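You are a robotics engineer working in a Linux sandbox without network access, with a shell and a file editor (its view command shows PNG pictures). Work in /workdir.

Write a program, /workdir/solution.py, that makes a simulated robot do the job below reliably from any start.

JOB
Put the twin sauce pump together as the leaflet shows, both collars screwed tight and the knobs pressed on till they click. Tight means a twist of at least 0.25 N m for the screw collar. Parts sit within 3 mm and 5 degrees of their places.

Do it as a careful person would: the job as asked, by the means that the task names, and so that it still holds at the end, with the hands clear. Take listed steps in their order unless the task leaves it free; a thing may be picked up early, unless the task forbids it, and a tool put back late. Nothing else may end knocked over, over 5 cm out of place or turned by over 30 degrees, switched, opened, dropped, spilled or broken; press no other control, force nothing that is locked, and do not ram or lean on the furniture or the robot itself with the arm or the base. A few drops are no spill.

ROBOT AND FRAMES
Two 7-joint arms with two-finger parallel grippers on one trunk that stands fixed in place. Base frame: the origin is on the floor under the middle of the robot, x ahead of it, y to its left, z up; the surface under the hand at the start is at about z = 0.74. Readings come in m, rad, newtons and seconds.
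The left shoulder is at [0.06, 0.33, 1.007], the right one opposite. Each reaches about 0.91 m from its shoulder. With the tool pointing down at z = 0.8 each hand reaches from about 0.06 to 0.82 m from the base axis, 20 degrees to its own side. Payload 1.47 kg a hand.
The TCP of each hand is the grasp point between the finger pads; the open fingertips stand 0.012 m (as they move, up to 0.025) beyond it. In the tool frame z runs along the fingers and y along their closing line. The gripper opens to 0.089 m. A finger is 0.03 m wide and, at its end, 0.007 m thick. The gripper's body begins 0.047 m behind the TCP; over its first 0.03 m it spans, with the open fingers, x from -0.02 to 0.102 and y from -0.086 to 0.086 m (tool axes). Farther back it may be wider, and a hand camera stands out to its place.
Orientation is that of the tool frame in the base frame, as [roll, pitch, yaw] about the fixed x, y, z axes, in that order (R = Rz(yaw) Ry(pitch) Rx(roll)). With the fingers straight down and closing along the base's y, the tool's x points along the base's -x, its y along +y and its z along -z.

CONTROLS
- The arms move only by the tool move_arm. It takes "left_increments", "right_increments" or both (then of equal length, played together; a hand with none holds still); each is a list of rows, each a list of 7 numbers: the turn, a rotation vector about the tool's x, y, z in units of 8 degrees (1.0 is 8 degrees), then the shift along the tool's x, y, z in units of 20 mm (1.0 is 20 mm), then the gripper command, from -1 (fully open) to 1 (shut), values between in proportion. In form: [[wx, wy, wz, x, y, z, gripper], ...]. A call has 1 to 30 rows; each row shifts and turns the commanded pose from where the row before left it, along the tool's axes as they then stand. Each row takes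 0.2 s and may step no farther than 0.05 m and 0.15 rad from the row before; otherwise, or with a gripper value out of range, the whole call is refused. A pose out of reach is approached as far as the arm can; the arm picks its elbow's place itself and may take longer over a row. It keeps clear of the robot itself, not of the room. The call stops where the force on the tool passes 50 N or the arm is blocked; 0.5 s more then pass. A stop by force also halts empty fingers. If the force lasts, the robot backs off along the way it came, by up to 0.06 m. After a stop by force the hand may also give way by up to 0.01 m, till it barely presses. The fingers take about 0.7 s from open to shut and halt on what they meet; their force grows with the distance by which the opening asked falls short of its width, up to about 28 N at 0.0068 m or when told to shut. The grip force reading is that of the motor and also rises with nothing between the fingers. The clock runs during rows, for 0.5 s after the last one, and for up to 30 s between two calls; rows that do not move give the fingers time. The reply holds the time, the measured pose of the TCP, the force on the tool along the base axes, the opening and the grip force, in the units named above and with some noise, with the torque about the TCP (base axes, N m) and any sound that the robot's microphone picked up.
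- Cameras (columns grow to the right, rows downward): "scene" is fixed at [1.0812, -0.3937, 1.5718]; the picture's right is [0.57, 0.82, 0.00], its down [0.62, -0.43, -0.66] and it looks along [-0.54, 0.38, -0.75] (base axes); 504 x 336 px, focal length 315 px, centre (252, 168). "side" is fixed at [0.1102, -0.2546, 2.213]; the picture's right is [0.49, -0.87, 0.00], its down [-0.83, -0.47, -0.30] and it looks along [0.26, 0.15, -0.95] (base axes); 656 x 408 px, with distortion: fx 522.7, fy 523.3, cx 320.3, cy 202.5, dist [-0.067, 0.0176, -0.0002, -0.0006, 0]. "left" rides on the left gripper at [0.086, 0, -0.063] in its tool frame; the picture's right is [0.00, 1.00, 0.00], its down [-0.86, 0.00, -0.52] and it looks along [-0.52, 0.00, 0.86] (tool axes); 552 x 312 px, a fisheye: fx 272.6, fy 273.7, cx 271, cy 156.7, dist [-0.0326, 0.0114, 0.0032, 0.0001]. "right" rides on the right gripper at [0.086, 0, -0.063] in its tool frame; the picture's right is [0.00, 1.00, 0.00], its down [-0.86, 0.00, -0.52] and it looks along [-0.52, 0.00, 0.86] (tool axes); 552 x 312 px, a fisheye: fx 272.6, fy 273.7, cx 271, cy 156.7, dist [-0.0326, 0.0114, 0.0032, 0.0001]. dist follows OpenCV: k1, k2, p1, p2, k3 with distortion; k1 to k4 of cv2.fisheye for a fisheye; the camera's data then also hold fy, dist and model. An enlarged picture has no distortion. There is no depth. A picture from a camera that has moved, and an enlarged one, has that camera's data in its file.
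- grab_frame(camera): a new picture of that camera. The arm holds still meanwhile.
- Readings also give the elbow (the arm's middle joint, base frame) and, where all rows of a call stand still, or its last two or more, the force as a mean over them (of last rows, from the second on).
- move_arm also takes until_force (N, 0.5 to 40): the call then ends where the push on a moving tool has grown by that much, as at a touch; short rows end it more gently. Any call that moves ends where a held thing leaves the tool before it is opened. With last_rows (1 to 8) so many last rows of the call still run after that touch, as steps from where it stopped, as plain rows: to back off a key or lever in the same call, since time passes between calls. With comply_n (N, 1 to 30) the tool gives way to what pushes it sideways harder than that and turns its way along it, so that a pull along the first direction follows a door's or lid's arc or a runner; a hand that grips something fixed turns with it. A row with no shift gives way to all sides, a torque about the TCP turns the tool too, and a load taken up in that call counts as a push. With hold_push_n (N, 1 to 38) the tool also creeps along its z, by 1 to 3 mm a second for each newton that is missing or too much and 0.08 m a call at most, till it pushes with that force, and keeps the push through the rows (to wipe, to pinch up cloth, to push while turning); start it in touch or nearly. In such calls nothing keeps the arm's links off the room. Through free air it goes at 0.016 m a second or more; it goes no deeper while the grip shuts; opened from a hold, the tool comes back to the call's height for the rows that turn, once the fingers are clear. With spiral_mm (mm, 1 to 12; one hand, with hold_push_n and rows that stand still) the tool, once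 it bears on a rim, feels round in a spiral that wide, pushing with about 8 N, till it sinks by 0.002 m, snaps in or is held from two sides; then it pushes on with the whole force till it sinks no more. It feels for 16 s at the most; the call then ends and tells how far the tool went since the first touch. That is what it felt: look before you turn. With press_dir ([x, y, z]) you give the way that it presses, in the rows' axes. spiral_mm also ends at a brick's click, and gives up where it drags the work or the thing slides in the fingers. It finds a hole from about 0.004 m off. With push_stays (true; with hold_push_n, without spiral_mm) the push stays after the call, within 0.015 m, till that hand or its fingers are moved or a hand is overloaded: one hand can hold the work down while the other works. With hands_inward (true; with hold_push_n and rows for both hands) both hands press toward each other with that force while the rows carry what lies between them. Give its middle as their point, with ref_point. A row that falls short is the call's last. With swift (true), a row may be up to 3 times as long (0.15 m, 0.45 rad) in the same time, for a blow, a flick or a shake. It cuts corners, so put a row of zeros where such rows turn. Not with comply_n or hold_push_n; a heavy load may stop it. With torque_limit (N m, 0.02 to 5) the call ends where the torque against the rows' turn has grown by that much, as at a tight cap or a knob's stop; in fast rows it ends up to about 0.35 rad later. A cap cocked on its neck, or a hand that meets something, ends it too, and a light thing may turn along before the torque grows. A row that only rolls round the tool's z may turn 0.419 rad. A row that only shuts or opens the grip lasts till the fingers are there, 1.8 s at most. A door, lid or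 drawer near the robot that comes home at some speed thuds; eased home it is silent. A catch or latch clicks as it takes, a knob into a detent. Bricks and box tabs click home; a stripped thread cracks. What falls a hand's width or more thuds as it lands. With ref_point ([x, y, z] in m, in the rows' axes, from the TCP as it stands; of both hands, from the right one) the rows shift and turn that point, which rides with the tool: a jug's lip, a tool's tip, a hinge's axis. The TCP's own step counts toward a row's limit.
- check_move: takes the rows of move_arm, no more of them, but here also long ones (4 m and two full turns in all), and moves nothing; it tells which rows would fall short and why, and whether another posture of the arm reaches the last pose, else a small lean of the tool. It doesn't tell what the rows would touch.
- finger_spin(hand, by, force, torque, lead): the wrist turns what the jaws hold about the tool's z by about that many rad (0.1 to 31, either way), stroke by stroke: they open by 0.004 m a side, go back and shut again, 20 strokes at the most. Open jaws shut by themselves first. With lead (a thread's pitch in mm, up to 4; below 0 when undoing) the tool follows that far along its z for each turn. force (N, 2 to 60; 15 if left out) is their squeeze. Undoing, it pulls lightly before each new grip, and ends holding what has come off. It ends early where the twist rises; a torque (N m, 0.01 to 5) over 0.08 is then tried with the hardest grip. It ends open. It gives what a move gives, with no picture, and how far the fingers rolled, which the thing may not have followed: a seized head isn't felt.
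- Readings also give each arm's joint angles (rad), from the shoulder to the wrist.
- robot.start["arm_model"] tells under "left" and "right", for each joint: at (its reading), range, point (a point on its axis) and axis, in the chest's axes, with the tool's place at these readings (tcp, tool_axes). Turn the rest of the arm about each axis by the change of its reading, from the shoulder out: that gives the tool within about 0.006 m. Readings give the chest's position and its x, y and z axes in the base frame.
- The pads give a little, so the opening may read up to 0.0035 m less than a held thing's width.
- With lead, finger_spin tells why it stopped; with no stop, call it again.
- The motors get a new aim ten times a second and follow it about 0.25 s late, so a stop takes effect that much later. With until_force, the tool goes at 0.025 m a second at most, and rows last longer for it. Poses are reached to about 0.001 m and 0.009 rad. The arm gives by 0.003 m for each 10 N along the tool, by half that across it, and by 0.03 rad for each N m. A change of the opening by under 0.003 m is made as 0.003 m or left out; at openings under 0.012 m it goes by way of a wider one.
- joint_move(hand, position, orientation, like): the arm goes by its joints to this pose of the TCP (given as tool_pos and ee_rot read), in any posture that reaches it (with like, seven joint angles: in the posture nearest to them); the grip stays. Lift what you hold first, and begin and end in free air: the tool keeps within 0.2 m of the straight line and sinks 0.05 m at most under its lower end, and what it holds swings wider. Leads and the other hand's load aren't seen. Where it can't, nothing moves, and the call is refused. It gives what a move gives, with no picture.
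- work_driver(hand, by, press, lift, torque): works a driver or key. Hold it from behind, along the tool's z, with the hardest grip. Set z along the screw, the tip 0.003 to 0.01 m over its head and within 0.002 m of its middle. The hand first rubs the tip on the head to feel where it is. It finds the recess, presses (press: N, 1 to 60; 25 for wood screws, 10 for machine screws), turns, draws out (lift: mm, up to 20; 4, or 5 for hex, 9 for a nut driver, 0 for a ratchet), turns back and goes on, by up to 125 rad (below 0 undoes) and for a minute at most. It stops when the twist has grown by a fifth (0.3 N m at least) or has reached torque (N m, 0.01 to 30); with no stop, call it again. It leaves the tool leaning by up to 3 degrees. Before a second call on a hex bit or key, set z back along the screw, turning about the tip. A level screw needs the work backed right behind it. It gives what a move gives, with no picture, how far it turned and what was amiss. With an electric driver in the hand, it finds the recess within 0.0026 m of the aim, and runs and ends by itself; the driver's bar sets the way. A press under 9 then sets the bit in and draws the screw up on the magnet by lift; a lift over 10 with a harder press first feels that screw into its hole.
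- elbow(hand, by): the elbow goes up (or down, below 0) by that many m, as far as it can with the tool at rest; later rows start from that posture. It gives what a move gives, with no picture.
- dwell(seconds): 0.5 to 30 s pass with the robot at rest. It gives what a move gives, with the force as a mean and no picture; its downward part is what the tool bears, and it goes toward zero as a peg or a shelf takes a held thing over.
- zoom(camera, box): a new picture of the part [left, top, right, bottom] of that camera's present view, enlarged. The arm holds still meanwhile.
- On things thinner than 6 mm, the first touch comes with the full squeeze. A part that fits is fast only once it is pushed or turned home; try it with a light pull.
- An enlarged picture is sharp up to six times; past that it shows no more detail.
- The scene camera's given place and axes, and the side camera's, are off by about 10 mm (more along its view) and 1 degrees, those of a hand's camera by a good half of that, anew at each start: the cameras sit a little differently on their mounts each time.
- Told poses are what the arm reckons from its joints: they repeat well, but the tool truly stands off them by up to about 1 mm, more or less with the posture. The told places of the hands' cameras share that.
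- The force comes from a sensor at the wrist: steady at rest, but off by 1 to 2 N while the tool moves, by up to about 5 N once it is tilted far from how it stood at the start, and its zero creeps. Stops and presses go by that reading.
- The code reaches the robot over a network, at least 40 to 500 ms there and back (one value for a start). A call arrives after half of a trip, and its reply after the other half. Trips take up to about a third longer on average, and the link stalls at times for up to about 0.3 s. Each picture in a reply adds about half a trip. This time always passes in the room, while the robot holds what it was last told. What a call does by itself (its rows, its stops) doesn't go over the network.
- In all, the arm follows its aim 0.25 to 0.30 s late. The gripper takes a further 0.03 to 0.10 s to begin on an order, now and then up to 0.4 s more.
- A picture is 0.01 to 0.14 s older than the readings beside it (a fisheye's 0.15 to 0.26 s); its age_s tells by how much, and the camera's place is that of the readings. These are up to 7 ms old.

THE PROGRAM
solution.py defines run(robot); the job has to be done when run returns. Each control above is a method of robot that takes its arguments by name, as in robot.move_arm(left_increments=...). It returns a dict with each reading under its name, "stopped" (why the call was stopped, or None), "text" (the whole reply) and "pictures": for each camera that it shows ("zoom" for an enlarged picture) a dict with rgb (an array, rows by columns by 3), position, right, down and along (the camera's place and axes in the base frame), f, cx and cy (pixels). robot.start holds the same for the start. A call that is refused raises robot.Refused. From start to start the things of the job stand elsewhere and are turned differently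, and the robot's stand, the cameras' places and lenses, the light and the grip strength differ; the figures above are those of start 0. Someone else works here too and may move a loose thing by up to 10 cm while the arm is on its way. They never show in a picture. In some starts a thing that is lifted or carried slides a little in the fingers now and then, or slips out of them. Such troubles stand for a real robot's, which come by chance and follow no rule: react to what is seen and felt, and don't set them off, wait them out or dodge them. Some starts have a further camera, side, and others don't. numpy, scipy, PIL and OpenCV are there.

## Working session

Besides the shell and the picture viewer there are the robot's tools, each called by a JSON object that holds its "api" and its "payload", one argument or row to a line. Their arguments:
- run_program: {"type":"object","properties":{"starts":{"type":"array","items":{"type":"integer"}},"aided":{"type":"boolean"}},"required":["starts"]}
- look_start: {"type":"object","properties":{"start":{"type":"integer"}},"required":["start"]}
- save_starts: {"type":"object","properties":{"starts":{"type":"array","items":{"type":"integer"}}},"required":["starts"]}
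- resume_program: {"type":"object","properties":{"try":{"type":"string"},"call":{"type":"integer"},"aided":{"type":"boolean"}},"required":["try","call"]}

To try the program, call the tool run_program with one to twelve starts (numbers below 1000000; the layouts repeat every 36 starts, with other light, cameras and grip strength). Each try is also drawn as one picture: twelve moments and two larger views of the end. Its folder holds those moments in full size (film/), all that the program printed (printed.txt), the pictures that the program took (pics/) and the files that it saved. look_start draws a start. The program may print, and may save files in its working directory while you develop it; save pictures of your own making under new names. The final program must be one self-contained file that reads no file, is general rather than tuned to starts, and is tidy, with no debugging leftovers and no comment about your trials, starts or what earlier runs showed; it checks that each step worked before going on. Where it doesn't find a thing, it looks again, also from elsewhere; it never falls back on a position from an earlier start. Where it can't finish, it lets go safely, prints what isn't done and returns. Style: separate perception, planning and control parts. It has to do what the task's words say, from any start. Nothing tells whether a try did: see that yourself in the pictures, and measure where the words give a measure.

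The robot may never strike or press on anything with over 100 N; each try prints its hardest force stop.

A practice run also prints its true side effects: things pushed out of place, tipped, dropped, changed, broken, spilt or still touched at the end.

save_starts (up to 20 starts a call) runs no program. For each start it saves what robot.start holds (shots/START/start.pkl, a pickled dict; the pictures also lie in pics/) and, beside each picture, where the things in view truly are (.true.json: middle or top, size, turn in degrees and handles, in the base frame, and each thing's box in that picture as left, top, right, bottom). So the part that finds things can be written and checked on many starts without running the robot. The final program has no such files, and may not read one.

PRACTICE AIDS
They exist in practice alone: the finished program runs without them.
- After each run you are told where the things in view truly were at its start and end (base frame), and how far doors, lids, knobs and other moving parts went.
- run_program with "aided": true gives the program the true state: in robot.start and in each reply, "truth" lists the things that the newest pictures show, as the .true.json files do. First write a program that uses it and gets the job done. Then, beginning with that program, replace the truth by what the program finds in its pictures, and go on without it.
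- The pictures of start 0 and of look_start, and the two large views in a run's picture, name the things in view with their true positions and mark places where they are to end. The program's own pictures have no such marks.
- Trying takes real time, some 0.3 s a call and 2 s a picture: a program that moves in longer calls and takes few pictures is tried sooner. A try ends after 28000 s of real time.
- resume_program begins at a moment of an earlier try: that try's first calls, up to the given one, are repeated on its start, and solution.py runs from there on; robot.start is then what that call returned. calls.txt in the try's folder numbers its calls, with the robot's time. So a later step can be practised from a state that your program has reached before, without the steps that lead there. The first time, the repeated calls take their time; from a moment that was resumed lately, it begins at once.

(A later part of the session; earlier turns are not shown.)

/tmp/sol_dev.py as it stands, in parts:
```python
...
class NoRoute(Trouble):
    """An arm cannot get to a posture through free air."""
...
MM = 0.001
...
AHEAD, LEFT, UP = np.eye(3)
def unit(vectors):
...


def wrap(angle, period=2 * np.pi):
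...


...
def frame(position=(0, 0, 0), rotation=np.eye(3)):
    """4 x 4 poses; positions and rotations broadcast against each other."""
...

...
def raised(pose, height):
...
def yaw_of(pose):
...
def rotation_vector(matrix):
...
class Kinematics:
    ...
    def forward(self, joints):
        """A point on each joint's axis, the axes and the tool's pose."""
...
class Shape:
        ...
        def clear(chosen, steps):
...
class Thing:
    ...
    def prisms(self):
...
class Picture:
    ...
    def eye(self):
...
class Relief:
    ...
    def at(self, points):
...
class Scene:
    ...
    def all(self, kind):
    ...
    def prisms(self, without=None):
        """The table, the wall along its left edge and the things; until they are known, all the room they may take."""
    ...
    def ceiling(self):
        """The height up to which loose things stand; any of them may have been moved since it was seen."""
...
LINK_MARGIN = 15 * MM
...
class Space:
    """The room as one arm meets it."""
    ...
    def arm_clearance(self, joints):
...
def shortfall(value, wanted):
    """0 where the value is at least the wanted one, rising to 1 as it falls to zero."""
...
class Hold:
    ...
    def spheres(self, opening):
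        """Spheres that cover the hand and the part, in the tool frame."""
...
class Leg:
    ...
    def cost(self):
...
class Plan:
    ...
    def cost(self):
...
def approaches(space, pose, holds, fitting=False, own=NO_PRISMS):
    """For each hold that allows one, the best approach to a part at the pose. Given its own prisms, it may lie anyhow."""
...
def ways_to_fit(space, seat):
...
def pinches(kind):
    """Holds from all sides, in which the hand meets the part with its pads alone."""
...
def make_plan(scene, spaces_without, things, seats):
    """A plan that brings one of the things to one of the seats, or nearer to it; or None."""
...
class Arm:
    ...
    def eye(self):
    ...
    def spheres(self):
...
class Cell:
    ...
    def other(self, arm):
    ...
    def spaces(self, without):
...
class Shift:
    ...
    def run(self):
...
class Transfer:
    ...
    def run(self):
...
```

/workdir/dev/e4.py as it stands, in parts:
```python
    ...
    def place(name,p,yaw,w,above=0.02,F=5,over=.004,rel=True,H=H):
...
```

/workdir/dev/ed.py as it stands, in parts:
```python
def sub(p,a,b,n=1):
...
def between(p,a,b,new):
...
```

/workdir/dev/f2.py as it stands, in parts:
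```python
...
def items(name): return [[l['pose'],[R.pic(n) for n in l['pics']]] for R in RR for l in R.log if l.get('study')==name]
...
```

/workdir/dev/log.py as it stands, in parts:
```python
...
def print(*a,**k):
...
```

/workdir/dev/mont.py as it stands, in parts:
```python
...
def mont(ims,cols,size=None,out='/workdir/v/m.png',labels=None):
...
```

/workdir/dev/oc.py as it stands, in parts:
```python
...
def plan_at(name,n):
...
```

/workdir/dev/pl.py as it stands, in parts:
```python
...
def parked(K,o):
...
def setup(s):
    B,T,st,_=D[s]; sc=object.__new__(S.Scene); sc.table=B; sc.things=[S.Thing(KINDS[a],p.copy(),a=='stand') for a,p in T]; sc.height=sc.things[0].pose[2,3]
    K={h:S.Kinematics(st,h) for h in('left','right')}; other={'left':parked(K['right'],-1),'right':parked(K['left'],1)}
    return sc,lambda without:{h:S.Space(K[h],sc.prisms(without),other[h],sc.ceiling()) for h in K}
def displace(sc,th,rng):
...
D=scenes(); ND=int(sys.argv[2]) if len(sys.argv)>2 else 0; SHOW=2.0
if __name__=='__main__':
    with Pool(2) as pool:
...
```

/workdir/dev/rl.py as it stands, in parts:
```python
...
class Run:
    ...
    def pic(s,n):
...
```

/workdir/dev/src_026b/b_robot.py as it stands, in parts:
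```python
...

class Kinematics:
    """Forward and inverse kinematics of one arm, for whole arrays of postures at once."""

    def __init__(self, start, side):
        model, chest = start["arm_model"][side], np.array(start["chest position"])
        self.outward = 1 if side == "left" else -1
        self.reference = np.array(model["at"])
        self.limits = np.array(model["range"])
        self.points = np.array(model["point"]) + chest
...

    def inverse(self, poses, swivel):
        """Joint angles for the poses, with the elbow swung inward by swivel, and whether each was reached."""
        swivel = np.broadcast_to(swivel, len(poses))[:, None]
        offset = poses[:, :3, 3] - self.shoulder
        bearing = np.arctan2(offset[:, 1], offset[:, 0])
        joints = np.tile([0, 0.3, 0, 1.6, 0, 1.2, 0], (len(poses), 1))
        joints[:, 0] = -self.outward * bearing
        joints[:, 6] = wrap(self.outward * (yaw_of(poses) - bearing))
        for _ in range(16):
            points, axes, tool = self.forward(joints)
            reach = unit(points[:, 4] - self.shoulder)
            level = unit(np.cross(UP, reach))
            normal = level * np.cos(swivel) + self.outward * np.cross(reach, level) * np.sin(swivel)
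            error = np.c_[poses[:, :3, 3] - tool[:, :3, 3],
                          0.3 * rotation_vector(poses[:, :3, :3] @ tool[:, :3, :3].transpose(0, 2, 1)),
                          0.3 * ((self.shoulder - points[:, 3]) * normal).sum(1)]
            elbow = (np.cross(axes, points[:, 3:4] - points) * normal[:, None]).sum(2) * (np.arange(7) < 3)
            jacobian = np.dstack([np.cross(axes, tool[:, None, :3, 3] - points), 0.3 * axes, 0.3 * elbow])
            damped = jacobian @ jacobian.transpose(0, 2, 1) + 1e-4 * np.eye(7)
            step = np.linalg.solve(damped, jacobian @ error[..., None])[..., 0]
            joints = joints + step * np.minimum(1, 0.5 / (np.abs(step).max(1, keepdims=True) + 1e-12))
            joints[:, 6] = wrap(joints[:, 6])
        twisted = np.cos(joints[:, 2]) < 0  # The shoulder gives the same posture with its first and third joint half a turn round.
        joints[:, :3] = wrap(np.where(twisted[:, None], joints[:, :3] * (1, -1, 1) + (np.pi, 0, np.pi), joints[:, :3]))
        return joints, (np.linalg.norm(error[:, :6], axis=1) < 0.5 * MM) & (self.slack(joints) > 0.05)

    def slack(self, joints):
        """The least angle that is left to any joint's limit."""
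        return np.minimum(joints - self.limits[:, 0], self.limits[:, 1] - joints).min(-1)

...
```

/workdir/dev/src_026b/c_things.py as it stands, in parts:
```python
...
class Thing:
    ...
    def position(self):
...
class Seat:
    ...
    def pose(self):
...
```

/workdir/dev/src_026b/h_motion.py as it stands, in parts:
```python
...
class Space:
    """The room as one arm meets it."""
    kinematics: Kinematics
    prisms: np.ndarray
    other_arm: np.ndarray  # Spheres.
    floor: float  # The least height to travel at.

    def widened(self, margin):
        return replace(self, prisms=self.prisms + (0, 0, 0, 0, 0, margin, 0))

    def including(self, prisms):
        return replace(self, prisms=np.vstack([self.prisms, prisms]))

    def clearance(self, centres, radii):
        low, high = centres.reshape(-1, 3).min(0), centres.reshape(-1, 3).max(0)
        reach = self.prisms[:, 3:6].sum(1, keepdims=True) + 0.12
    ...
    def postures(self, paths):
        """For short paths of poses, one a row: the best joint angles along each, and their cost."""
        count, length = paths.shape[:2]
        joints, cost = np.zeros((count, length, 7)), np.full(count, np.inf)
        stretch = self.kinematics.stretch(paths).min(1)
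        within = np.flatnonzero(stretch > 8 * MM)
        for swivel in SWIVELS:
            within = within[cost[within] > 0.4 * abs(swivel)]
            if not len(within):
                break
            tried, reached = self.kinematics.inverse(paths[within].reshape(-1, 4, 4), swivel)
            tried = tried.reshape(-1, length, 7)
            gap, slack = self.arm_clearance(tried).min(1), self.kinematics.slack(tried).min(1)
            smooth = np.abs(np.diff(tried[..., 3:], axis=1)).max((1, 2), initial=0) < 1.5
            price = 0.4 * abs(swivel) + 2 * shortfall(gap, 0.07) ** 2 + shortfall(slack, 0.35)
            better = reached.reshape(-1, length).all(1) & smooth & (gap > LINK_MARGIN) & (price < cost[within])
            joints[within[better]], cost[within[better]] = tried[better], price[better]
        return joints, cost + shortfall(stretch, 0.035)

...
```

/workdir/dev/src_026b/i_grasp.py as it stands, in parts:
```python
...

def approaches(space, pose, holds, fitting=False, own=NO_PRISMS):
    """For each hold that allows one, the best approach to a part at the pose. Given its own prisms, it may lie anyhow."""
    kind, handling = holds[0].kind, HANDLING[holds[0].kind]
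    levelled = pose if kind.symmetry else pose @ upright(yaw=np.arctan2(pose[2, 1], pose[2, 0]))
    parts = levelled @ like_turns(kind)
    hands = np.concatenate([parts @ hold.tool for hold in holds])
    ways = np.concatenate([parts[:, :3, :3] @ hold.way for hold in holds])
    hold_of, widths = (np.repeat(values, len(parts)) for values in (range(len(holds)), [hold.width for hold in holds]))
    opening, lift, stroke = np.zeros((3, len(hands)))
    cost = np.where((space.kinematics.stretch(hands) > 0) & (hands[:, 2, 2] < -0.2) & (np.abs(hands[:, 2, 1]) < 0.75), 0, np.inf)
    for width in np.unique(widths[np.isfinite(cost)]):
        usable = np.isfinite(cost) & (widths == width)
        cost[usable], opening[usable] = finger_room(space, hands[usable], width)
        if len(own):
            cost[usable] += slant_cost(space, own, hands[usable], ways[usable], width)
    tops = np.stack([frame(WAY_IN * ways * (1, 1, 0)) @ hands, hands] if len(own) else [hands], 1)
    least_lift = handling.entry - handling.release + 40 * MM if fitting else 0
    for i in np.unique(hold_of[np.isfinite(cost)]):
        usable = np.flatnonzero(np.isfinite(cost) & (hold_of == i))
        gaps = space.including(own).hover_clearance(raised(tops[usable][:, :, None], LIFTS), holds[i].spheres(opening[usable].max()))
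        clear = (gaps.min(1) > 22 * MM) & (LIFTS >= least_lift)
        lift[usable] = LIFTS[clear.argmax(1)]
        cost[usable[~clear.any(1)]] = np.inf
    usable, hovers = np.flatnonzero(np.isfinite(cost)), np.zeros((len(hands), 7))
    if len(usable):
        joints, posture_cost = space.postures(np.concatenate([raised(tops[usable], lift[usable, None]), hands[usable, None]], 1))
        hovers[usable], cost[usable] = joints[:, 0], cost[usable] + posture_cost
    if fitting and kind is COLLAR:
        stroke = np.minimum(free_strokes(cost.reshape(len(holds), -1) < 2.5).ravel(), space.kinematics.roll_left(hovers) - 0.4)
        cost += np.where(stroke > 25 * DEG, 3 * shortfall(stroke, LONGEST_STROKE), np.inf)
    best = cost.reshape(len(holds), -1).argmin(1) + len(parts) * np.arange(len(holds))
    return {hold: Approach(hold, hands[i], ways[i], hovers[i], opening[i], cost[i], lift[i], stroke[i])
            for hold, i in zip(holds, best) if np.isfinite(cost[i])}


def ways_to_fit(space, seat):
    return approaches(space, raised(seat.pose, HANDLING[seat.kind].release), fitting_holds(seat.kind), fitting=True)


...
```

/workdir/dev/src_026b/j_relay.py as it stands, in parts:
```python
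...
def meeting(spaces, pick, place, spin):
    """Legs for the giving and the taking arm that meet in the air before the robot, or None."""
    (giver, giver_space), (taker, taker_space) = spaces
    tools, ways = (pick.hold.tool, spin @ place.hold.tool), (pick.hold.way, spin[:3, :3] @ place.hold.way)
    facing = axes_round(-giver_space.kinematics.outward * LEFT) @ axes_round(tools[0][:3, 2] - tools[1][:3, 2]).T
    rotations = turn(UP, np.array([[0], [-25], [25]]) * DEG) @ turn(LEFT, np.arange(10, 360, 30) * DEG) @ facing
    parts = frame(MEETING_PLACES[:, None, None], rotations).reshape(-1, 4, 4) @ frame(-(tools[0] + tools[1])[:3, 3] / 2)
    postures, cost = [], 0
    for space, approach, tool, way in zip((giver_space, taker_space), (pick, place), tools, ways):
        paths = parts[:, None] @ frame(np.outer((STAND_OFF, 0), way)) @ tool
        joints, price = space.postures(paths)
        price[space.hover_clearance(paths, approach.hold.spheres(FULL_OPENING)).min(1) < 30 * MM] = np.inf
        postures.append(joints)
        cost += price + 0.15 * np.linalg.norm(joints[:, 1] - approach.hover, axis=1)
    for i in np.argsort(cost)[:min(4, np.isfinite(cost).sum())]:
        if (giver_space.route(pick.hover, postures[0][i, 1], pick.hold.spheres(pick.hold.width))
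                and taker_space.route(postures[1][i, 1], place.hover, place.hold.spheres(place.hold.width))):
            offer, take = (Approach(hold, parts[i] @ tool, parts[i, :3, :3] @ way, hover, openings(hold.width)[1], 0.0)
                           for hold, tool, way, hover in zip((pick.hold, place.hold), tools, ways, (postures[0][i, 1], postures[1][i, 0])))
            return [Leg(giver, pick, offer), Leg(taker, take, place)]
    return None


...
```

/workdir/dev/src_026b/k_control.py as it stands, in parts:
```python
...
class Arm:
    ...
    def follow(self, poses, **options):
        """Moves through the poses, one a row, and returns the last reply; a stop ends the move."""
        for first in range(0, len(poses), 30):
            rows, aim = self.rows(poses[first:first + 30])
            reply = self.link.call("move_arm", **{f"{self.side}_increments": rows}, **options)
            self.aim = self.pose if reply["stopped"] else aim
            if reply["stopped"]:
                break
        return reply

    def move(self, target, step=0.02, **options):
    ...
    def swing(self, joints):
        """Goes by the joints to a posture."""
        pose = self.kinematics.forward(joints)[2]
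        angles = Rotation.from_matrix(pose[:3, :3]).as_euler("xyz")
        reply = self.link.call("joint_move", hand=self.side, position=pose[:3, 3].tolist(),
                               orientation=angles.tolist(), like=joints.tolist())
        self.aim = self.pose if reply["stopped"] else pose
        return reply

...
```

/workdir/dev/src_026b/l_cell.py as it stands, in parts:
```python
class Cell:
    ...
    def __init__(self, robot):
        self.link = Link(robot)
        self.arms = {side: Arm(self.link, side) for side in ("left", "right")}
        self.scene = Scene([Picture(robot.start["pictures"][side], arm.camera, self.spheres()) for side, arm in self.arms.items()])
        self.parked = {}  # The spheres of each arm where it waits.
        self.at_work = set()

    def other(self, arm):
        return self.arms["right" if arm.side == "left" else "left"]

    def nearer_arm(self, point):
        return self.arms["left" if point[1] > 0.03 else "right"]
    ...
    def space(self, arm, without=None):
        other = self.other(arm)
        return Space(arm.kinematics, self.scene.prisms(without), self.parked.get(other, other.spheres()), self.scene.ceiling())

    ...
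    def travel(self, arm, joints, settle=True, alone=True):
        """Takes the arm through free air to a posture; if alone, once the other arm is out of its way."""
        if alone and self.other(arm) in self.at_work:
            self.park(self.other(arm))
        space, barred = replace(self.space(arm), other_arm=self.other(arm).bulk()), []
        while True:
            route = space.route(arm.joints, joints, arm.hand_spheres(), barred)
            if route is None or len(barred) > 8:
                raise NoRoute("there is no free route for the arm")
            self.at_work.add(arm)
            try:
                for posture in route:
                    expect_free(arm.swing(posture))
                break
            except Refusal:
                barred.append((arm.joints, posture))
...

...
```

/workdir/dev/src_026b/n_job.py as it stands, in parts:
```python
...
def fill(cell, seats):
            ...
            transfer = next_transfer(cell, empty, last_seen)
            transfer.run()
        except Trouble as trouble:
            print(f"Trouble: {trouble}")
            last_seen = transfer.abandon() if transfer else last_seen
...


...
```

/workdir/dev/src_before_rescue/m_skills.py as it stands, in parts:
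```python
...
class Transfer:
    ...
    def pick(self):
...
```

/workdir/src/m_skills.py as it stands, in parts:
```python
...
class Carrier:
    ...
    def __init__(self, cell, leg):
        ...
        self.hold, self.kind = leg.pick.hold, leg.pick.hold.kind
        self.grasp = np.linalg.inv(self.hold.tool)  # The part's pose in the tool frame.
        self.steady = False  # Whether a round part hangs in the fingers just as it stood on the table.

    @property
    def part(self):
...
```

```bash
cd /workdir/dev; export OMP_NUM_THREADS=1 OPENBLAS_NUM_THREADS=1; cat ed.py; rm -rf src_029; cp -r ../src src_029; python3 - <<'E'
from ed import *
between('b_robot','    def inverse(self','    def slack(','''    def linearised(self, joints, poses):
        """The tool's error against the poses, and how each joint moves the tool; with the joints' points and axes."""
        points, axes, tool = self.forward(joints)
        error = np.c_[poses[:, :3, 3] - tool[:, :3, 3], 0.3 * rotation_vector(poses[:, :3, :3] @ tool[:, :3, :3].transpose(0, 2, 1))]
        return error, np.dstack([np.cross(axes, tool[:, None, :3, 3] - points), 0.3 * axes]), points, axes

    def inverse(self, poses, swivel):
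        """Joint angles for the poses, with the elbow swung inward by swivel, and whether each was reached."""
        swivel = np.broadcast_to(swivel, len(poses))[:, None]
        offset = poses[:, :3, 3] - self.shoulder
        bearing = np.arctan2(offset[:, 1], offset[:, 0])
        joints = np.tile([0, 0.3, 0, 1.6, 0, 1.2, 0], (len(poses), 1))
        joints[:, 0] = -self.outward * bearing
        joints[:, 6] = wrap(self.outward * (yaw_of(poses) - bearing))
        for _ in range(16):
            error, jacobian, points, axes = self.linearised(joints, poses)
            reach = unit(points[:, 4] - self.shoulder)
            level = unit(np.cross(UP, reach))
            normal = level * np.cos(swivel) + self.outward * np.cross(reach, level) * np.sin(swivel)
            elbow = (np.cross(axes, points[:, 3:4] - points) * normal[:, None]).sum(2) * (np.arange(7) < 3)
            elbow_error = ((self.shoulder - points[:, 3]) * normal).sum(1)
            joints = joints + least_step(np.dstack([jacobian, 0.3 * elbow]), np.c_[error, 0.3 * elbow_error])
            joints[:, 6] = wrap(joints[:, 6])
        twisted = np.cos(joints[:, 2]) < 0  # The shoulder gives the same posture with its first and third joint half a turn round.
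        joints[:, :3] = wrap(np.where(twisted[:, None], joints[:, :3] * (1, -1, 1) + (np.pi, 0, np.pi), joints[:, :3]))
        return joints, self.is_sound(joints, error)

    def glide(self, joints, poses):
        """The same after straight moves from the given joint angles, in which the arm turns its joints as little as it can."""
        for steps_left in (4, 3, 2, 1, 1, 1, 1):
            error, jacobian = self.linearised(joints, poses)[:2]
            joints = joints + least_step(jacobian, error / steps_left)
        return joints, self.is_sound(joints, error)

    def is_sound(self, joints, error):
        return (np.linalg.norm(error, axis=1) < 0.5 * MM) & (self.slack(joints) > 0.05)

''')
sub('b_robot','class Kinematics:','''def least_step(jacobian, error):
    """The smallest turns of the joints that make up for the error, half a radian at most."""
    step = np.linalg.solve(jacobian @ jacobian.transpose(0, 2, 1) + 1e-4 * np.eye(7), jacobian @ error[..., None])[..., 0]
    return step * np.minimum(1, 0.5 / (np.abs(step).max(1, keepdims=True) + 1e-12))


class Kinematics:''')
between('h_motion','            tried, reached = self.kinematics.inverse(paths','        return joints, cost + shortfall(stretch','''            stages = [self.kinematics.inverse(paths[within, 0], swivel)]
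            for poses in paths[within, 1:].swapaxes(0, 1):
                stages.append(self.kinematics.glide(stages[-1][0], poses))
            tried, reached = (np.stack(values, 1) for values in zip(*stages))
            gap, slack = self.arm_clearance(tried).min(1), self.kinematics.slack(tried).min(1)
            shunned = (np.abs(tried[:, :, None, :6] - self.setbacks[:, :6]).max(-1) < 0.25).any((1, 2))
            price = 0.4 * abs(swivel) + 2 * shortfall(gap, 0.07) ** 2 + shortfall(slack, 0.35) + 5 * shunned
            better = reached.all(1) & (gap > LINK_MARGIN) & (price < cost[within])
            joints[within[better]], cost[within[better]] = tried[better], price[better]
''')
sub('h_motion','''    floor: float  # The least height to travel at.
''','''    floor: float  # The least height to travel at.
    setbacks: np.ndarray  # Postures that the arm did not get to, or in which it was blocked.
''')
sub('h_motion','"""For short paths of poses, one a row: the best','"""For short, straight paths of poses, one a row: the best')
sub('l_cell','''        self.at_work = set()
''','''        self.at_work = set()

    def forget_setbacks(self):
        for arm in self.arms.values():
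            arm.setbacks.clear()
''')
sub('l_cell','''        return Space(arm.kinematics, self.scene.prisms(without), self.parked.get(other, other.spheres()), self.scene.ceiling())''',
'''        return Space(arm.kinematics, self.scene.prisms(without), self.parked.get(other, other.spheres()), self.scene.ceiling(),
                     np.reshape(arm.setbacks, (-1, 7)))''')
sub('l_cell','''                raise NoRoute(''','''                arm.setbacks.append(joints)
                raise NoRoute(''')
sub('k_control','''in the tool frame.

    def reading''','''in the tool frame.
        self.setbacks = []

    def reading''')
sub('k_control','''            self.aim = self.pose if reply["stopped"] else aim
            if reply["stopped"]:
                break
        return reply
''','''            if self.was_stopped(reply, aim):
                break
        return reply

    def was_stopped(self, reply, aim):
        """Takes note of how a move to the aim has ended."""
        self.aim = self.pose if reply["stopped"] else aim
        if "blocked" in (reply["stopped"] or ""):
            self.setbacks.append(self.joints)
        return bool(reply["stopped"])
''')
sub('k_control','''        self.aim = self.pose if reply["stopped"] else pose
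''','''        self.was_stopped(reply, pose)
''')
sub('n_job','''            transfer.run()
''','''            transfer.run()
            cell.forget_setbacks()
''')
sub('j_relay','''.min(1) < 30 * MM] = np.inf
''','''.min(1) < 30 * MM] = np.inf
        price[paths[:, 0, 2, 2] > 0.2] = np.inf  # The hand would point upward.
''')
E
sed -i 's/sc.prisms(without),other\[h\],sc.ceiling())/sc.prisms(without),other[h],sc.ceiling(),np.zeros((0,7)))/' pl.py; grep -n "Space(" *.py | cut -c1-120; cat > q1.py <<'E'
from oc import *
import time,sys
np.set_printoptions(suppress=True,precision=2,linewidth=200)
def tell(p):
    if p is None: return print('none')
    for l in p.legs: print('  ',l.side,'w%.0f'%(l.pick.hold.width*1e3),'cost %.2f %.2f %.2f'%(l.pick.hold.cost,l.pick.cost,l.place.cost),l.pick.hover,'z',l.pick.hand[:3,2],l.place.hover,'z',l.place.hand[:3,2])
if __name__=='__main__':
  for a in sys.argv[1:]:
    name,n=a.split(':'); R=Run(name.replace('_','_start')); n=max(l['n'] for l in R.log if 'planned' in l and l['n']<=int(n))
    R,c,things,seats=plan_at(name,n); t=time.time(); p=S.make_plan(c.scene,c.spaces,things,seats); print(a,n,things[0].kind.name,'%.0fs'%(time.time()-t)); tell(p)
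E
python3 q1.py 029_68:545 029_60:245 029_61:544 029_65:309 026_21:337 029_70:373
```

```text
def sub(p,a,b,n=1):
    p=p if p[0]=='/' else '/workdir/src/'+p.replace('.py','')+'.py'; t=open(p).read(); assert a in t,(p,a); open(p,'w').write(t.replace(a,b) if n==0 else t.replace(a,b,n))
def between(p,a,b,new):
    p=p if p[0]=='/' else '/workdir/src/'+p.replace('.py','')+'.py'; t=open(p).read(); i=t.index(a); j=t.index(b,i) if b else len(t); open(p,'w').write(t[:i]+new+t[j:])
c1.py:12:    def space(a): return Space(a.kinematics,prisms,A['left' if a.side=='right' else 'right'].spheres())
meet_test.py:14:            j,c=Space(arm.kinematics,NO_PRISMS,np.array([[0,0,9,.05]]),0).postures(opts); print(arm.side
p1.py:16:    return th,Seat(k,d['seat']),lambda without:{h:S.Space(K[h],sc.prisms(without),other[h],sc.ceiling()) for h 
pl.py:22:    return sc,lambda without:{h:S.Space(K[h],sc.prisms(without),other[h],sc.ceiling(),np.zeros((0,7))) for h in
t9.py:18:            sp={h:S.Space(K[h],np.vstack([room,S.prisms_of(things)]),other[h],.74+max(p[6] for t in things if n
029_68:545 539 spring 1s
   left w21 cost 0.08 0.18 0.00 [-1.36 -0.34  1.27  2.34  0.21  1.01  2.03] z [-0.11  0.13 -0.98] [ 0.59  0.67  0.    1.08 -0.18  1.37  1.47] z [ 0.12  0.13 -0.98]
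029_60:245 245 brown tub 1s
   left w84 cost 0.39 0.54 0.00 [ 0.25  0.83 -0.    0.99 -0.25  1.21 -1.98] z [ 0.17  0.19 -0.97] [0.24 0.09 0.05 1.74 0.89 1.95 1.84] z [-0.69 -0.55 -0.47]
   right w3 cost 0.00 0.00 0.00 [ 0.   -0.73 -0.    2.43  1.09  1.53 -2.45] z [-0.02  0.88 -0.47] [ 0.38  0.57  0.    1.22 -0.    1.35 -1.2 ] z [ 0.  0. -1.]
029_61:544 544 plunger 2s
none
029_65:309 309 barrel 0s
none
026_21:337 333 spring 1s
   left w21 cost 0.08 0.14 0.00 [-1.21 -0.35  1.19  2.37  0.58  1.04 -2.18] z [-0.04 -0.17 -0.98] [ 0.56  0.69 -0.    1.07 -0.09  1.22  0.53] z [ 0.17 -0.01 -0.98]
029_70:373 368 plunger 0s
   left w12 cost 0.34 0.28 0.00 [ 1.16  0.64 -1.56  2.04  0.37  1.33  2.03] z [-0.3   0.17 -0.94] [ 0.61  0.62  0.    1.13 -0.35  1.33  1.42] z [ 0.25  0.23 -0.94]
```

```bash
cd /workdir/dev; export OMP_NUM_THREADS=1 OPENBLAS_NUM_THREADS=1; cat > q2.py <<'E'
from q1 import *
for name,n in(('029_68',539),('026_21',333),('029_70',368)):
    R,c,things,seats=plan_at(name,n); p=S.make_plan(c.scene,c.spaces,things,seats); l=p.legs[0]; sp=c.spaces(p.thing)[l.side]
    j=l.pick.hover[None]; out=[]
    for h in np.linspace(l.pick.lift,0,12): j,ok=sp.kinematics.glide(j,S.raised(l.pick.hand,np.array([h]))); out.append(sp.arm_clearance(j)[0]*1000)
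    print(name,np.round(out),j)
for name,n in(('029_61',544),('029_65',309)):
    R,c,things,seats=plan_at(name,n); t=[t for t in things if not t.stands][0]; print(t.kind.name,t.middle,t.pose[:3,2],c.scene.table)
    print([(o.kind.name,o.position.round(2).tolist()) for o in c.scene.things if np.linalg.norm(o.position-t.middle)<.2])
    for side,sp in c.spaces(t).items():
        print(side,len(S.approaches(sp,t.pose,S.pinches(t.kind),own=t.prisms)),len(S.pinches(t.kind)),[len(S.ways_to_fit(sp,s)) for s in seats])
E
python3 q2.py; grep -n "PINCHES" -A14 ../src/c_things.py | head -40; cd ..; ls runs/029_start61 runs/029_start61/film
```

```text
029_68 [62. 60. 59. 57. 56. 55. 55. 56. 58. 60. 63. 65.] [[-2.01 -0.37  1.99  2.44  0.32  0.69  1.99]]
026_21 [84. 84. 83. 82. 80. 78. 76. 78. 83. 88. 92. 96.] [[-1.94 -0.32  2.02  2.45  0.73  0.72 -2.3 ]]
029_70 [71. 71. 71. 72. 72. 72. 72. 73. 73. 73. 74. 74.] [[ 0.99  0.75 -1.28  2.15  0.52  1.09  2.  ]]
plunger [ 0.35 -0.24  0.75] [ 0.06  1.   -0.08] [[ 0.26 -0.59]
 [ 0.91  0.53]]
[('rack', [0.31, -0.15, 0.74]), ('collar', [0.5, -0.28, 0.74]), ('knob', [0.4, -0.29, 0.74]), ('plunger', [0.35, -0.28, 0.75])]
left 0 293 [7, 7]
right 0 293 [7, 7]
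barrel [0.81 0.21 0.76] [ 0.86 -0.51  0.06] [[ 0.26 -0.58]
 [ 0.91  0.54]]
[('barrel', [0.76, 0.24, 0.75])]
left 0 172 [6]
right 0 172 [7]
352:TUB_PINCHES = (((0, 0, 35), LEFT, 84), ((0, 40.5, 86), LEFT, 3))
353:PINCHES = {
354-    TRAY: (((38, 0, 9), LEFT, 54), ((38, 18, 9), UP, 18), ((38, -18, 9), UP, 18)),
355:    RED_TUB: TUB_PINCHES,
356:    BROWN_TUB: TUB_PINCHES,
357-    LID: (((0, -68, 16.5), AHEAD, 8), ((0, -90, 16.5), AHEAD, 8), ((0, -68, 16.5), UP, 8),
358-          ((34, 0, 4), UP, 8), ((-34, 0, 4), UP, 8), ((0, 34, 4), UP, 8)),
359-    BARREL: (((0, 0, 58), LEFT, 29.6),),
360-    BALL: (((0, 0, 8), LEFT, 16),),
361-    SPRING: (((0, 0, 7), LEFT, 21),),
362-    PLUNGER: (((0, 0, 29), LEFT, 11.7), ((0, 0, 6), LEFT, 22)),
363-    COLLAR: (((0, 0, 8), LEFT, 50),),
364-    KNOB: (((0, 0, 7), LEFT, 33.8),),
365-}
366-
367-
368-@dataclass(eq=False)
369-class Seat:
370-    """The place of one part, told from the part that it is lined up with."""
runs/029_start61:
calls.txt
dev.txt
film
film.png
log.pkl
pics
printed.txt
solution.py

runs/029_start61/film:
00_0s.png
01_35s.png
02_76s.png
03_131s.png
04_217s.png
05_308s.png
06_437s.png
07_613s.png
08_813s.png
09_1007s.png
10_1191s.png
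11_1359s.png
```

```bash
cd /workdir/dev; export OMP_NUM_THREADS=1 OPENBLAS_NUM_THREADS=1; cat > q3.py <<'E'
from q1 import *
import inspect
src=inspect.getsource(S.approaches) if 0 else open('../src/i_grasp.py').read(); src=src[src.index('def approaches'):src.index('def ways_to_fit')]
src=src.replace("    for width in np.unique(widths","    print(' reach',np.isfinite(cost).sum(),end=' ')\n    for width in np.unique(widths").replace("        if len(own):\n            cost[usable] += slant","        print('room',np.isfinite(cost[usable]).sum(),end=' ')\n        if len(own):\n            cost[usable] += slant").replace("    least_lift =","    print('slant',np.isfinite(cost).sum(),end=' ')\n    least_lift =").replace("    if len(usable):\n","    print('lift',len(usable),end=' ')\n    if len(usable):\n").replace("    best = cost","    print('posture',np.isfinite(cost).sum())\n    best = cost")
ns=dict(vars(S)); exec(src,ns)
for name,n in(('029_61',544),('029_65',309)):
    R,c,things,seats=plan_at(name,n); t=[t for t in things if not t.stands][0]; print([(o.kind.name,o.position.round(2).tolist()) for o in c.scene.things if np.linalg.norm(o.position-t.middle)<.3]); print(t.prisms)
    for side,sp in c.spaces(t).items(): ns['approaches'](sp,t.pose,S.pinches(t.kind),own=t.prisms)
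    print(sorted({round(np.degrees(np.arcsin(h.way[2]))) for h in S.pinches(t.kind)}))
E
python3 q3.py; python3 - <<'E'
import cv2,glob
from rl import *
ims=[]
for name,ns in(('029_start61',[544]),('029_start65',[309])):
    R=Run(name); f=[f for f in R.fits if f['n'] in ns and f['fit']=='recognise'][0]
    ims+=[R.pic(n).rgb.astype('uint8') for n in f['pics'][:2]]
mont(ims,4,(380,380))
E
```

```text
[('stand', [0.52, -0.03, 0.74]), ('rack', [0.31, -0.15, 0.74]), ('collar', [0.5, -0.28, 0.74]), ('drip tray', [0.45, -0.03, 0.75]), ('brown tub', [0.55, -0.1, 0.75]), ('lid', [0.55, -0.1, 0.84]), ('barrel', [0.55, -0.1, 0.77]), ('ball', [0.56, -0.1, 0.8]), ('spring', [0.55, -0.1, 0.82]), ('knob', [0.4, -0.29, 0.74]), ('plunger', [0.35, -0.28, 0.75])]
[[ 0.35 -0.24  1.51  0.04  0.01  0.    0.76]
 [ 0.35 -0.27  1.51  0.    0.01  0.    0.76]
 [ 0.35 -0.27  1.51  0.    0.01  0.    0.76]]
 reach 1416 room 0 room 0 slant 0 lift 0 posture 0
 reach 2340 room 0 room 0 slant 0 lift 0 posture 0
[-90, -75, -60, -45, -30, -15, 0, 15, 30, 45, 60, 75, 90]
[('leaflet', [0.68, -0.03, 0.74]), ('red tub', [0.59, 0.02, 0.75]), ('barrel', [0.59, 0.02, 0.77]), ('barrel', [0.76, 0.24, 0.75])]
[[0.81 0.21 1.03 0.02 0.05 0.   0.78]]
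 reach 648 room 0 slant 0 lift 0 posture 0
 reach 0 slant 0 lift 0 posture 0
[-90, -75, -60, -45, -30, -15, 0, 15, 30, 45, 60, 75]
```

View /workdir/v/m.png

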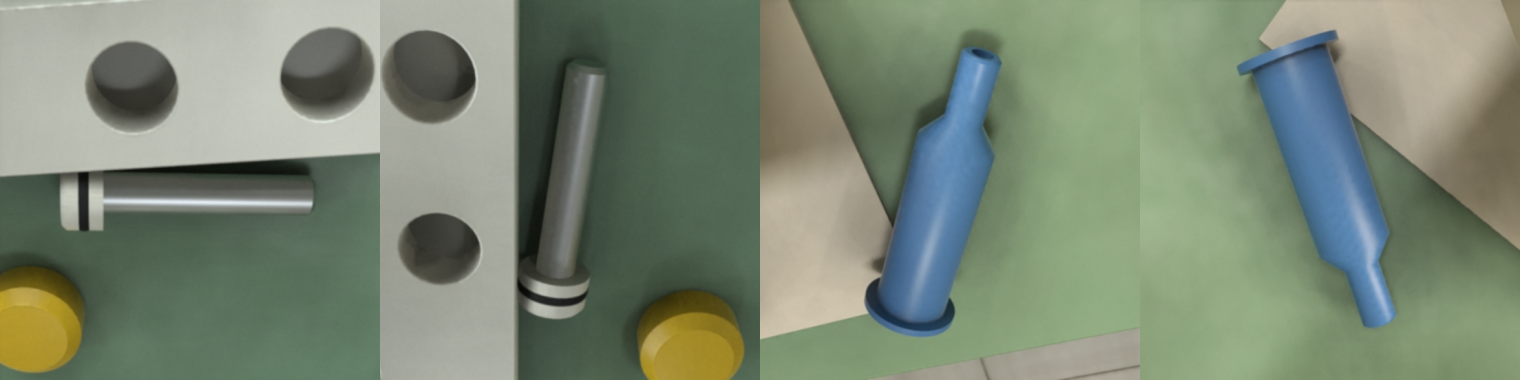

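```bash
cd /workdir; sed -n 1,350p src/c_things.py | grep -v '^$' | cut -c1-170
```

```text
# ======================================================================================
# Models: the things on the table, drawn in mm with the origin at the middle of the foot
# ======================================================================================
# An edge sample is a row of: point (3), tangent (3), facing (3), swell (1).
# It shows only while its facing does not point toward the camera.
# A swell moves the point sideways onto the outline of a round body.
def line(start, end, facing=(0, 0, 0), swell=0.0, count=None):
    start, end = np.array([start, end]) * MM
    count = count or int(np.clip(np.linalg.norm(end - start) / (6 * MM), 1, 16))
    return np.c_[start + np.linspace(0.08, 0.92, count)[:, None] * (end - start),
                 np.tile([*unit(end - start), *facing, swell * MM], (count, 1))]
def rectangle(length, width, z, facing=0, x=0, y=0, rounding=0.0):
    """Half length and half width; facing is 1 to show the far side, -1 the near side, 0 both."""
    corners = np.array([(-1, -1, 0), (1, -1, 0), (1, 1, 0), (-1, 1, 0)]) * (length, width, 0) + (x, y, z)
    return np.vstack([line(start, end, facing * np.cross(unit(end - start), UP), facing * rounding)
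                      for start, end in zip(corners, np.roll(corners, -1, axis=0))])
def ring(radius, z, facing=0, x=0, count=32):
    outward = ring_round(UP, count)
    return np.c_[(radius * outward + (x, 0, z)) * MM, np.cross(UP, outward), facing * outward, np.zeros(count)]
def shaft(radius, start, end, count=None):
    return np.vstack([line(start, end, swell=side * radius, count=count) for side in (-1, 1)])
def hoop(radius, z, wire, facing=0):
    edges = np.vstack([ring(radius, z, facing)] * 2)
    edges[:, 9] = np.repeat([wire, -wire], len(edges) // 2) * MM
    return edges
def globe(radius, z):
    return np.array([[0, 0, z * MM, *tangent, 0, 0, 0, radius * MM] for tangent in ring_round(UP, 32)])
def box(length, width, top, x=0, y=0):
    return np.array([x, y, 0, length, width, 0, top]) * MM
def post(radius, top, x=0, y=0):
    return np.array([x, y, 0, 0, 0, radius, top]) * MM
def coil(radius, bottom, top, turns, wire):
    angles = np.linspace(0, 2 * np.pi * turns, 20 * turns)
    path = np.c_[radius * np.cos(angles), radius * np.sin(angles), np.linspace(bottom, top, len(angles))] * MM
    return np.vstack([np.c_[path, unit(np.gradient(path, axis=0)), np.tile((0, 0, 0, side * wire * MM), (len(path), 1))] for side in (-1, 1)])
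INSIDE = -100  # The offset of a profile's corners that lie on no surface.
class Body:
    """A solid: an anticlockwise profile of offsets and heights, swept round a rectangle of half length and half width."""
    def __init__(self, *profile, length=0, width=0, pose=np.eye(4)):
        self.profile, self.core, self.pose = np.array(profile) * MM, np.array([length, width]) * MM, pose
        sides = np.diff(self.profile, axis=0, prepend=self.profile[-1:], append=self.profile[:1])
        sharp = (unit(sides[1:]) * unit(sides[:-1])).sum(1) < 0.5
        contours = [(rectangle(length + offset, width + offset, z) if length else ring(offset, z, count=int(np.clip(1.3 * offset, 12, 32))), crease)
                    for (offset, z), crease in zip(profile, sharp) if offset != INSIDE]
        contours += [(shaft(offset, (x, y, bottom), (x, y, top)), False) for (offset, bottom), (next_offset, top) in zip(profile, profile[1:])
                     for x, y in set(itertools.product((-length, length), (-width, width))) if offset == next_offset and top > bottom + 5]
        edges = np.vstack([rows for rows, _ in contours])
        self.edges = np.c_[transform(pose, edges[:, :3]), edges[:, 3:6] @ pose[:3, :3].T, edges[:, 6:]]
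        self.creases = np.concatenate([np.full(len(rows), crease) for rows, crease in contours])
        self.rim = self.edges[self.edges[:, 9] == 0, :3]
    def distance(self, points):
        local = transform(np.linalg.inv(self.pose), points)
        offset = corner_distance(*np.moveaxis(np.abs(local[..., :2]) - self.core, -1, 0))
        return polygon_distance(self.profile.astype(np.float32), np.stack([offset, local[..., 2]], -1).astype(np.float32))
def solid(offset, bottom, top, **placing):
    return Body((INSIDE, bottom), (offset, bottom), (offset, top), (INSIDE, top), **placing)
def tube(inner, outer, bottom, top, **placing):
    return Body((inner, bottom), (outer, bottom), (outer, top), (inner, top), **placing)
def basin(length, width, top):
    return Body((INSIDE, 0), (3.3, 0), (5, 1.7), (5, top), (2.15, top), (2.15, 4), (1.15, 3), (INSIDE, 3), length=length - 5, width=width - 5)
def body_distance(bodies, points):
    return np.min([body.distance(points) for body in bodies], 0)
class Shape:
    """Edge samples. Those of bodies show where nothing hides them, and where they are a crease or an outline."""
    BEHIND, BEFORE = np.array([1.2, 2.5, 4]) * MM, -np.r_[1.2, 2.5, 4:110:2] * MM
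    def __init__(self, edges=None, bodies=()):
        self.edges, self.bodies = np.vstack([body.edges for body in bodies]) if bodies else edges, bodies
        self.usual_count = len(self.seen_from(np.array([0.1, 0.2, 0.3]))[0])
    def seen_from(self, eye):
        """The points and tangents that show."""
        rays = unit(self.edges[:, :3] - eye)
        points = self.edges[:, :3] + self.edges[:, 9:] * unit(np.cross(self.edges[:, 3:6], rays))
        shown = (rays * self.edges[:, 6:9]).sum(1) >= 0
        def clear(chosen, steps):
            return body_distance(self.bodies, points[chosen] + steps[:, None, None] * rays[chosen]).min(0) > -0.35 * MM
        if self.bodies:
            shown = np.concatenate([body.creases for body in self.bodies]) | clear(shown, self.BEHIND)
            shown &= body_distance(self.bodies, points) < 0.3 * MM
            for steps in np.split(self.BEFORE, [2]):
                shown[shown] = clear(shown, steps)
        return points[shown], self.edges[shown, 3:6]
@dataclass(frozen=True, eq=False)
class Kind:
    """What a kind of thing looks like and the room it takes. Its edges and prisms hold while it stands upright."""
    name: str
    edges: np.ndarray
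    prisms: list
    skin: np.ndarray  # Samples that show its colour from any side.
    colour: tuple  # Against the table's: log red to green, log blue to green, least and most log brightness.
    symmetry: int = 0  # Turns about the vertical that leave it the same; 0 if it is round.
    details: tuple = ()  # Edges that are clear only from near by.
    bodies: tuple = ()  # For the parts that may fall.
    wire: np.ndarray = None  # The edges of a part that is seen through.
    def from_afar(self):
        return Shape(self.edges)
    def standing(self):
        return Shape(np.vstack([self.edges, *self.details]))
    def all_round(self):
        return Shape(bodies=self.bodies) if self.wire is None else Shape(self.wire)
    def hull(self):
        return np.vstack([self.edges[:, :3], underside(self)[:, :3]])
    def husk(self):
        """Points over its outside, as spheres without size."""
        return np.vstack([underside(self), np.c_[self.rim, 0 * self.rim[:, 0]][::len(self.rim) // 40 + 1]])
    def rim(self):
        return np.vstack([body.rim for body in self.bodies])
    def steady_sides(self):
        """The directions that may point down while it lies on a level top."""
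        planes = ConvexHull(self.rim - self.flesh.mean(0)).equations
        feet = -planes[:, :3] * planes[:, 3:]
        return planes[(feet @ planes[:, :3].T + planes[:, 3]).max(1) < 0.02 * MM, :3]
    def middle(self):
        return (self.bodies[0].rim.min(0) + self.bodies[0].rim.max(0)) / 2
    def radius(self):
        return np.linalg.norm(self.rim - self.middle, axis=1).max()
    def flesh(self):
        """Points spread through its bodies."""
        points = np.random.default_rng(0).uniform(self.hull.min(0), self.hull.max(0), (6000, 3))
        return points[body_distance(self.bodies, points) < -0.5 * MM][:120]
TABLE_HEIGHT = 0.74
GREY, BLACK = (0.18, 0.16, -0.5, 0.7), (0.18, 0.18, -1.2, -0.4)
STAND = Kind(
    "stand", symmetry=1, colour=BLACK, skin=rectangle(108, 49, 44, y=42.7),
    edges=np.vstack([rectangle(115, 55, 44, y=42.7), rectangle(115, 55, 12, -1, y=42.7),
                     *(rectangle(43.4, 43.4, z, facing, x, 42.7) for x in (-60, 60) for z, facing in ((44, 0), (12, 1))),
                     *(rectangle(108.2, 35.1, z, facing, y=-63.7) for z, facing in ((17, 1), (12, -1))),
                     *(rectangle(101.2, 28.5, z, facing, y=-63.7) for z, facing in ((17, -1), (12, 1)))]),
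    prisms=[box(125, 102.5, 12), box(115, 55, 44, y=42.7), box(108, 35, 17, y=-63.7)])
LEAFLET = Kind(
    "leaflet", symmetry=1, colour=(0.2, 0.1, -0.2, 0.9), skin=line((3, -200, 10), (3, 200, 10)),
    edges=np.vstack([line((0, -210, 5), (0, 210, 5), count=40),
                     *(line((0, y, 5), end) for y in (-210, 210) for end in ((120, y, 4), (100, y, 178)))]),
    prisms=[box(95 - 7.5 * i, 211, 31 + 26 * i, x=95 + 7.5 * i) for i in range(10)])
RACK = Kind(
    "rack", symmetry=1, colour=GREY, skin=rectangle(70, 17, 22, x=102),
    edges=np.vstack([rectangle(79.7, 21.6, 22.4, 1, x=102.2), ring(12, 22.4, -1, 50, 16), ring(12, 22.4, -1, 100, 16),
                     ring(7.7, 22.4, -1, 157.2, 12), line((-17.9, -21.6, 5), (-17.9, 21.6, 5))]),
    prisms=[box(100, 21.6, 5.2, x=82), box(79.7, 21.6, 22.5, x=102.2), post(7.5, 21)])
TRAY_RIBS = range(-75, 76, 25)
TRAY = Kind(
    "drip tray", symmetry=2, colour=GREY, skin=np.vstack([rectangle(80, 12, 10), line((-90, 0, 10), (90, 0, 10))]),
    edges=np.vstack([rectangle(100, 27, 17.8, 1), rectangle(97.3, 24.3, 18, -1), rectangle(98, 25, 2, -1, rounding=2)]),
    details=tuple(line((x + side, -20, 11.7), (x + side, 20, 11.7), count=3) for x in TRAY_RIBS for side in (-1.4, 1.4)),
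    prisms=[box(100, 27, 18)],
    bodies=(basin(100, 27, 18), *(solid(0, 3, 11.7, length=1.4, width=24.2, pose=frame((x * MM, 0, 0))) for x in TRAY_RIBS)))
RED_TUB = Kind(
    "red tub", symmetry=4, colour=(1.27, -0.21, -1.9, -0.5), skin=rectangle(40, 40, 75),
    edges=np.vstack([rectangle(41.9, 41.9, 94.6), rectangle(39.05, 39.05, 94.6), rectangle(39, 39, 3, -1, rounding=3)]),
    prisms=[*(box(1.5, 42, 95, x=x) for x in (-40.5, 40.5)), *(box(42, 1.5, 95, y=y) for y in (-40.5, 40.5))],
    bodies=(basin(42, 42, 94.7),))
BROWN_TUB = replace(RED_TUB, name="brown tub", colour=(0.5, -0.13, -2.0, -0.5))
LID = Kind(
    "lid", symmetry=1, colour=GREY, skin=np.vstack([rectangle(35, 35, 6), line((0, -50, 17), (0, -105, 17), count=16)]),
    edges=np.vstack([rectangle(43.9, 43.9, 8), rectangle(44, 44, 5, -1), ring(20, 33), ring(16.1, 32.6),
                     shaft(4, (0, -45, 16.5), (0, -100, 16.5))]),
    prisms=[box(44, 44, 8), post(21, 33), box(4.2, 47, 21.5, y=-66)],
    bodies=(solid(0, 5, 8, length=44, width=44), tube(0, 3, 0, 5, length=35.5, width=35.5),
            Body((16.2, 5), (20.2, 8), (20.2, 32.8), (16.2, 32.8)), solid(4, 20, 110, pose=frame((0, 0, 16.5 * MM), turn(AHEAD, 90 * DEG)))))
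SPOUT = Kind(
    "spout", colour=GREY, skin=line((0, -48, 17), (0, -108, 17), count=16), prisms=[],
    edges=shaft(4, (0, -22, 16.5), (0, -108, 16.5), count=16))
BARREL = Kind(
    "barrel", colour=(-0.18, 0.51, -0.8, 0.4), skin=ring(15.5, 106),
    edges=np.vstack([ring(19, 108), ring(11.5, 106.6), ring(19, 105, -1), shaft(14.8, (0, 0, 38), (0, 0, 80)),
                     ring(15, 34.7, -1), ring(6.5, 0, -1, count=16)]),
    prisms=[post(19.1, 108)],
    bodies=(Body((4, 0), (6.5, 0), (6.5, 24.5), (14.9, 34.7), (14.9, 105), (19, 105), (19, 108), (11.8, 108), (11.8, 40), (4, 35)),))
BALL = Kind(
    "ball", colour=(0.15, 0.16, -1.2, -0.1), skin=ring(4.5, 8), edges=globe(7.95, 7.9), wire=globe(7.95, 7.9),
    prisms=[post(8, 16)], bodies=(Body((INSIDE, 0), (3.3, 0), (8, 4.7), (8, 11.3), (3.3, 16), (INSIDE, 16)),))
SPRING = Kind(
    "spring", colour=(0.14, 0.14, -0.8, 0.5), skin=np.vstack([ring(9.5, z, count=12) for z in (10, 20, 30)]),
    edges=np.vstack([hoop(9.7, 35.2, 0.8), hoop(9.7, 1, 0.8, -1), shaft(10.4, (0, 0, 0), (0, 0, 36))]),
    wire=np.vstack([hoop(9.7, 0.8, 0.8), coil(9.7, 0.8, 35.2, 5, 0.8), hoop(9.7, 35.2, 0.8)]),
    prisms=[post(10.5, 36)], bodies=(tube(8, 10.5, 0, 36),))
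SPRING_END_FOR_END = frame((0, 0, 36 * MM), turn(AHEAD, np.pi))
PLUNGER = Kind(
    "plunger", colour=GREY, skin=np.vstack([ring(8.5, 12, count=12), ring(2, 74, count=8)]),
    edges=np.vstack([ring(11, 12), ring(10.9, 1, -1), ring(11, 5, -1), ring(11, 7.9, -1),
                     ring(6, 73.6, -1, count=24), ring(4.5, 75.1, count=24), shaft(6, (0, 0, 22), (0, 0, 72))]),
    prisms=[post(11, 12.5), post(6, 75.5)], bodies=(solid(6, 2, 75), solid(11, 0, 5), solid(11, 7.9, 12.2)))
COLLAR = Kind(
    "collar", colour=BLACK, skin=ring(16, 12),
    edges=np.vstack([ring(24.1, 16.6), ring(24.8, 0, -1), ring(7.15, 16.6, count=24)]),
    prisms=[post(25, 17)], bodies=(Body((22, 0), (24.7, 0), (24.7, 16.4), (7.15, 16.4), (7.15, 14), (22, 14)),))
KNOB = Kind(
    "knob", colour=(0.34, -0.8, -0.3, 0.7), skin=ring(9, 12),
    edges=np.vstack([ring(17, 14), ring(16.9, 0, -1), ring(13, 18)]),
    prisms=[post(17, 18.5)], bodies=(Body((6.3, 0), (17, 0), (17, 14), (13, 18), (INSIDE, 18), (INSIDE, 10), (6.3, 10)),))
@dataclass(eq=False)
class Thing:
    kind: Kind
    pose: np.ndarray
    assembled: bool = False
    @property
    def position(self):
        return self.pose[:3, 3]
    @property
    def middle(self):
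        return transform(self.pose, self.kind.middle[None])[0]
    @property
    def foot(self):
        """The height of its lowest point."""
        return transform(self.pose, self.kind.rim)[:, 2].min()
    @property
    def stands(self):
        return tilt_of(self.pose) < 4 * DEG
    @property
    def shape(self):
        return self.kind.standing if self.stands else self.kind.all_round
    @property
    def prisms(self):
        if self.stands:
            return place_prisms(self.kind.prisms, self.pose)
        rims = [transform(self.pose, body.rim).astype(np.float32) for body in self.kind.bodies]
        covers = [(*cv2.minAreaRect(rim[:, :2].copy()), rim[:, 2].max()) for rim in rims]
        return np.array([(*centre, angle * DEG, size[0] / 2, size[1] / 2, 0, top) for centre, size, angle, top in covers])
    @property
    def hull(self):
        return transform(self.pose, self.kind.hull)
def underside(kind):
    """Points over the kind's foot, as spheres without size."""
    spheres = []
    for x, y, _, length, width, rounding, _ in kind.prisms:
        xs, ys = (np.linspace(-half, half, int(np.ceil(half / (12 * MM))) + 1) for half in (length, width))
        rim = rounding * ring_round(UP, 8)[:, :2] if rounding else np.zeros((1, 2))
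        spheres += [(x + a + c, y + b + d, 0, 0) for a, b, (c, d) in itertools.product(xs, ys, rim)]
    return np.array(spheres)
def prisms_of(things):
    return np.vstack([np.zeros((0, 7)), *(thing.prisms for thing in things)])
# ======================================================================================
# Models: how the parts are held and where they go
# ======================================================================================
@dataclass(frozen=True)
class Handling:
    grips: list
    release: float  # The hand takes it down to this height over its seat.
    entry: float  # From this height over its seat on, it is within what it goes into.
    narrows: tuple = ()  # At these heights it may catch.
    @property
    def home(self):
        """Within this height over its release, it has passed all the narrows."""
        return min([(narrow - self.release) / 2 for narrow in self.narrows if narrow > self.release] + [8 * MM])
def handling_in_mm(grips, release, entry, *narrows):
    return Handling(grips, release * MM, entry * MM, tuple(height * MM for height in narrows))
def grips(width, lowest, xs=(0,), ys=(0,), headings=(0,), cost=0.0):
    """Grips from above: the width between the pads, the place of the fingertips, the heading and the cost."""
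    return [(width * MM, np.array([x, y, lowest]) * MM, heading * DEG, cost) for x, y, heading in itertools.product(xs, ys, headings)]
TRAY_GRIPS = grips(54, 7.5) + grips(54, 7.5, xs=(-38, 38), cost=1) + grips(2.8, 4.5, headings=(90,), cost=2)
TUB_GRIPS = grips(3, 68, ys=(-40.5, 40.5)) + grips(3, 68, xs=(-12, 12), ys=(-40.5, 40.5), cost=0.3)
LID_GRIPS = (grips(42, 11, headings=(-90, 90)) + grips(42, 11, headings=(-120, -105, -75, -60, 60, 75, 105, 120), cost=0.2)
             + grips(42, 22.5, headings=(-40, -20, 0, 20, 40, 140, 160, 180, 200, 220), cost=1))
HANDLING = {
    TRAY: handling_in_mm(TRAY_GRIPS, 0, 5, 5, 0),
    RED_TUB: handling_in_mm(TUB_GRIPS, 0, 32, 32, 0),
    BROWN_TUB: handling_in_mm(TUB_GRIPS, 0, 32, 32, 0),
    LID: handling_in_mm(LID_GRIPS, 0, 5, 5, 0),
    BARREL: handling_in_mm(grips(37, 96), 11.5, 105, 76),
    BALL: handling_in_mm(grips(16, 1), 74.5, 73),
    SPRING: handling_in_mm(grips(21, 19), 39.5, 56, 56),
    PLUNGER: handling_in_mm(grips(11.5, 48), 1, 21, 20),
    COLLAR: handling_in_mm(grips(50, 3), 6.8, 69, 55.5, 12, 6.8),
    KNOB: handling_in_mm(grips(33.6, 2.5), 1.5, 9.5, 9.5, 1.5),
}
```

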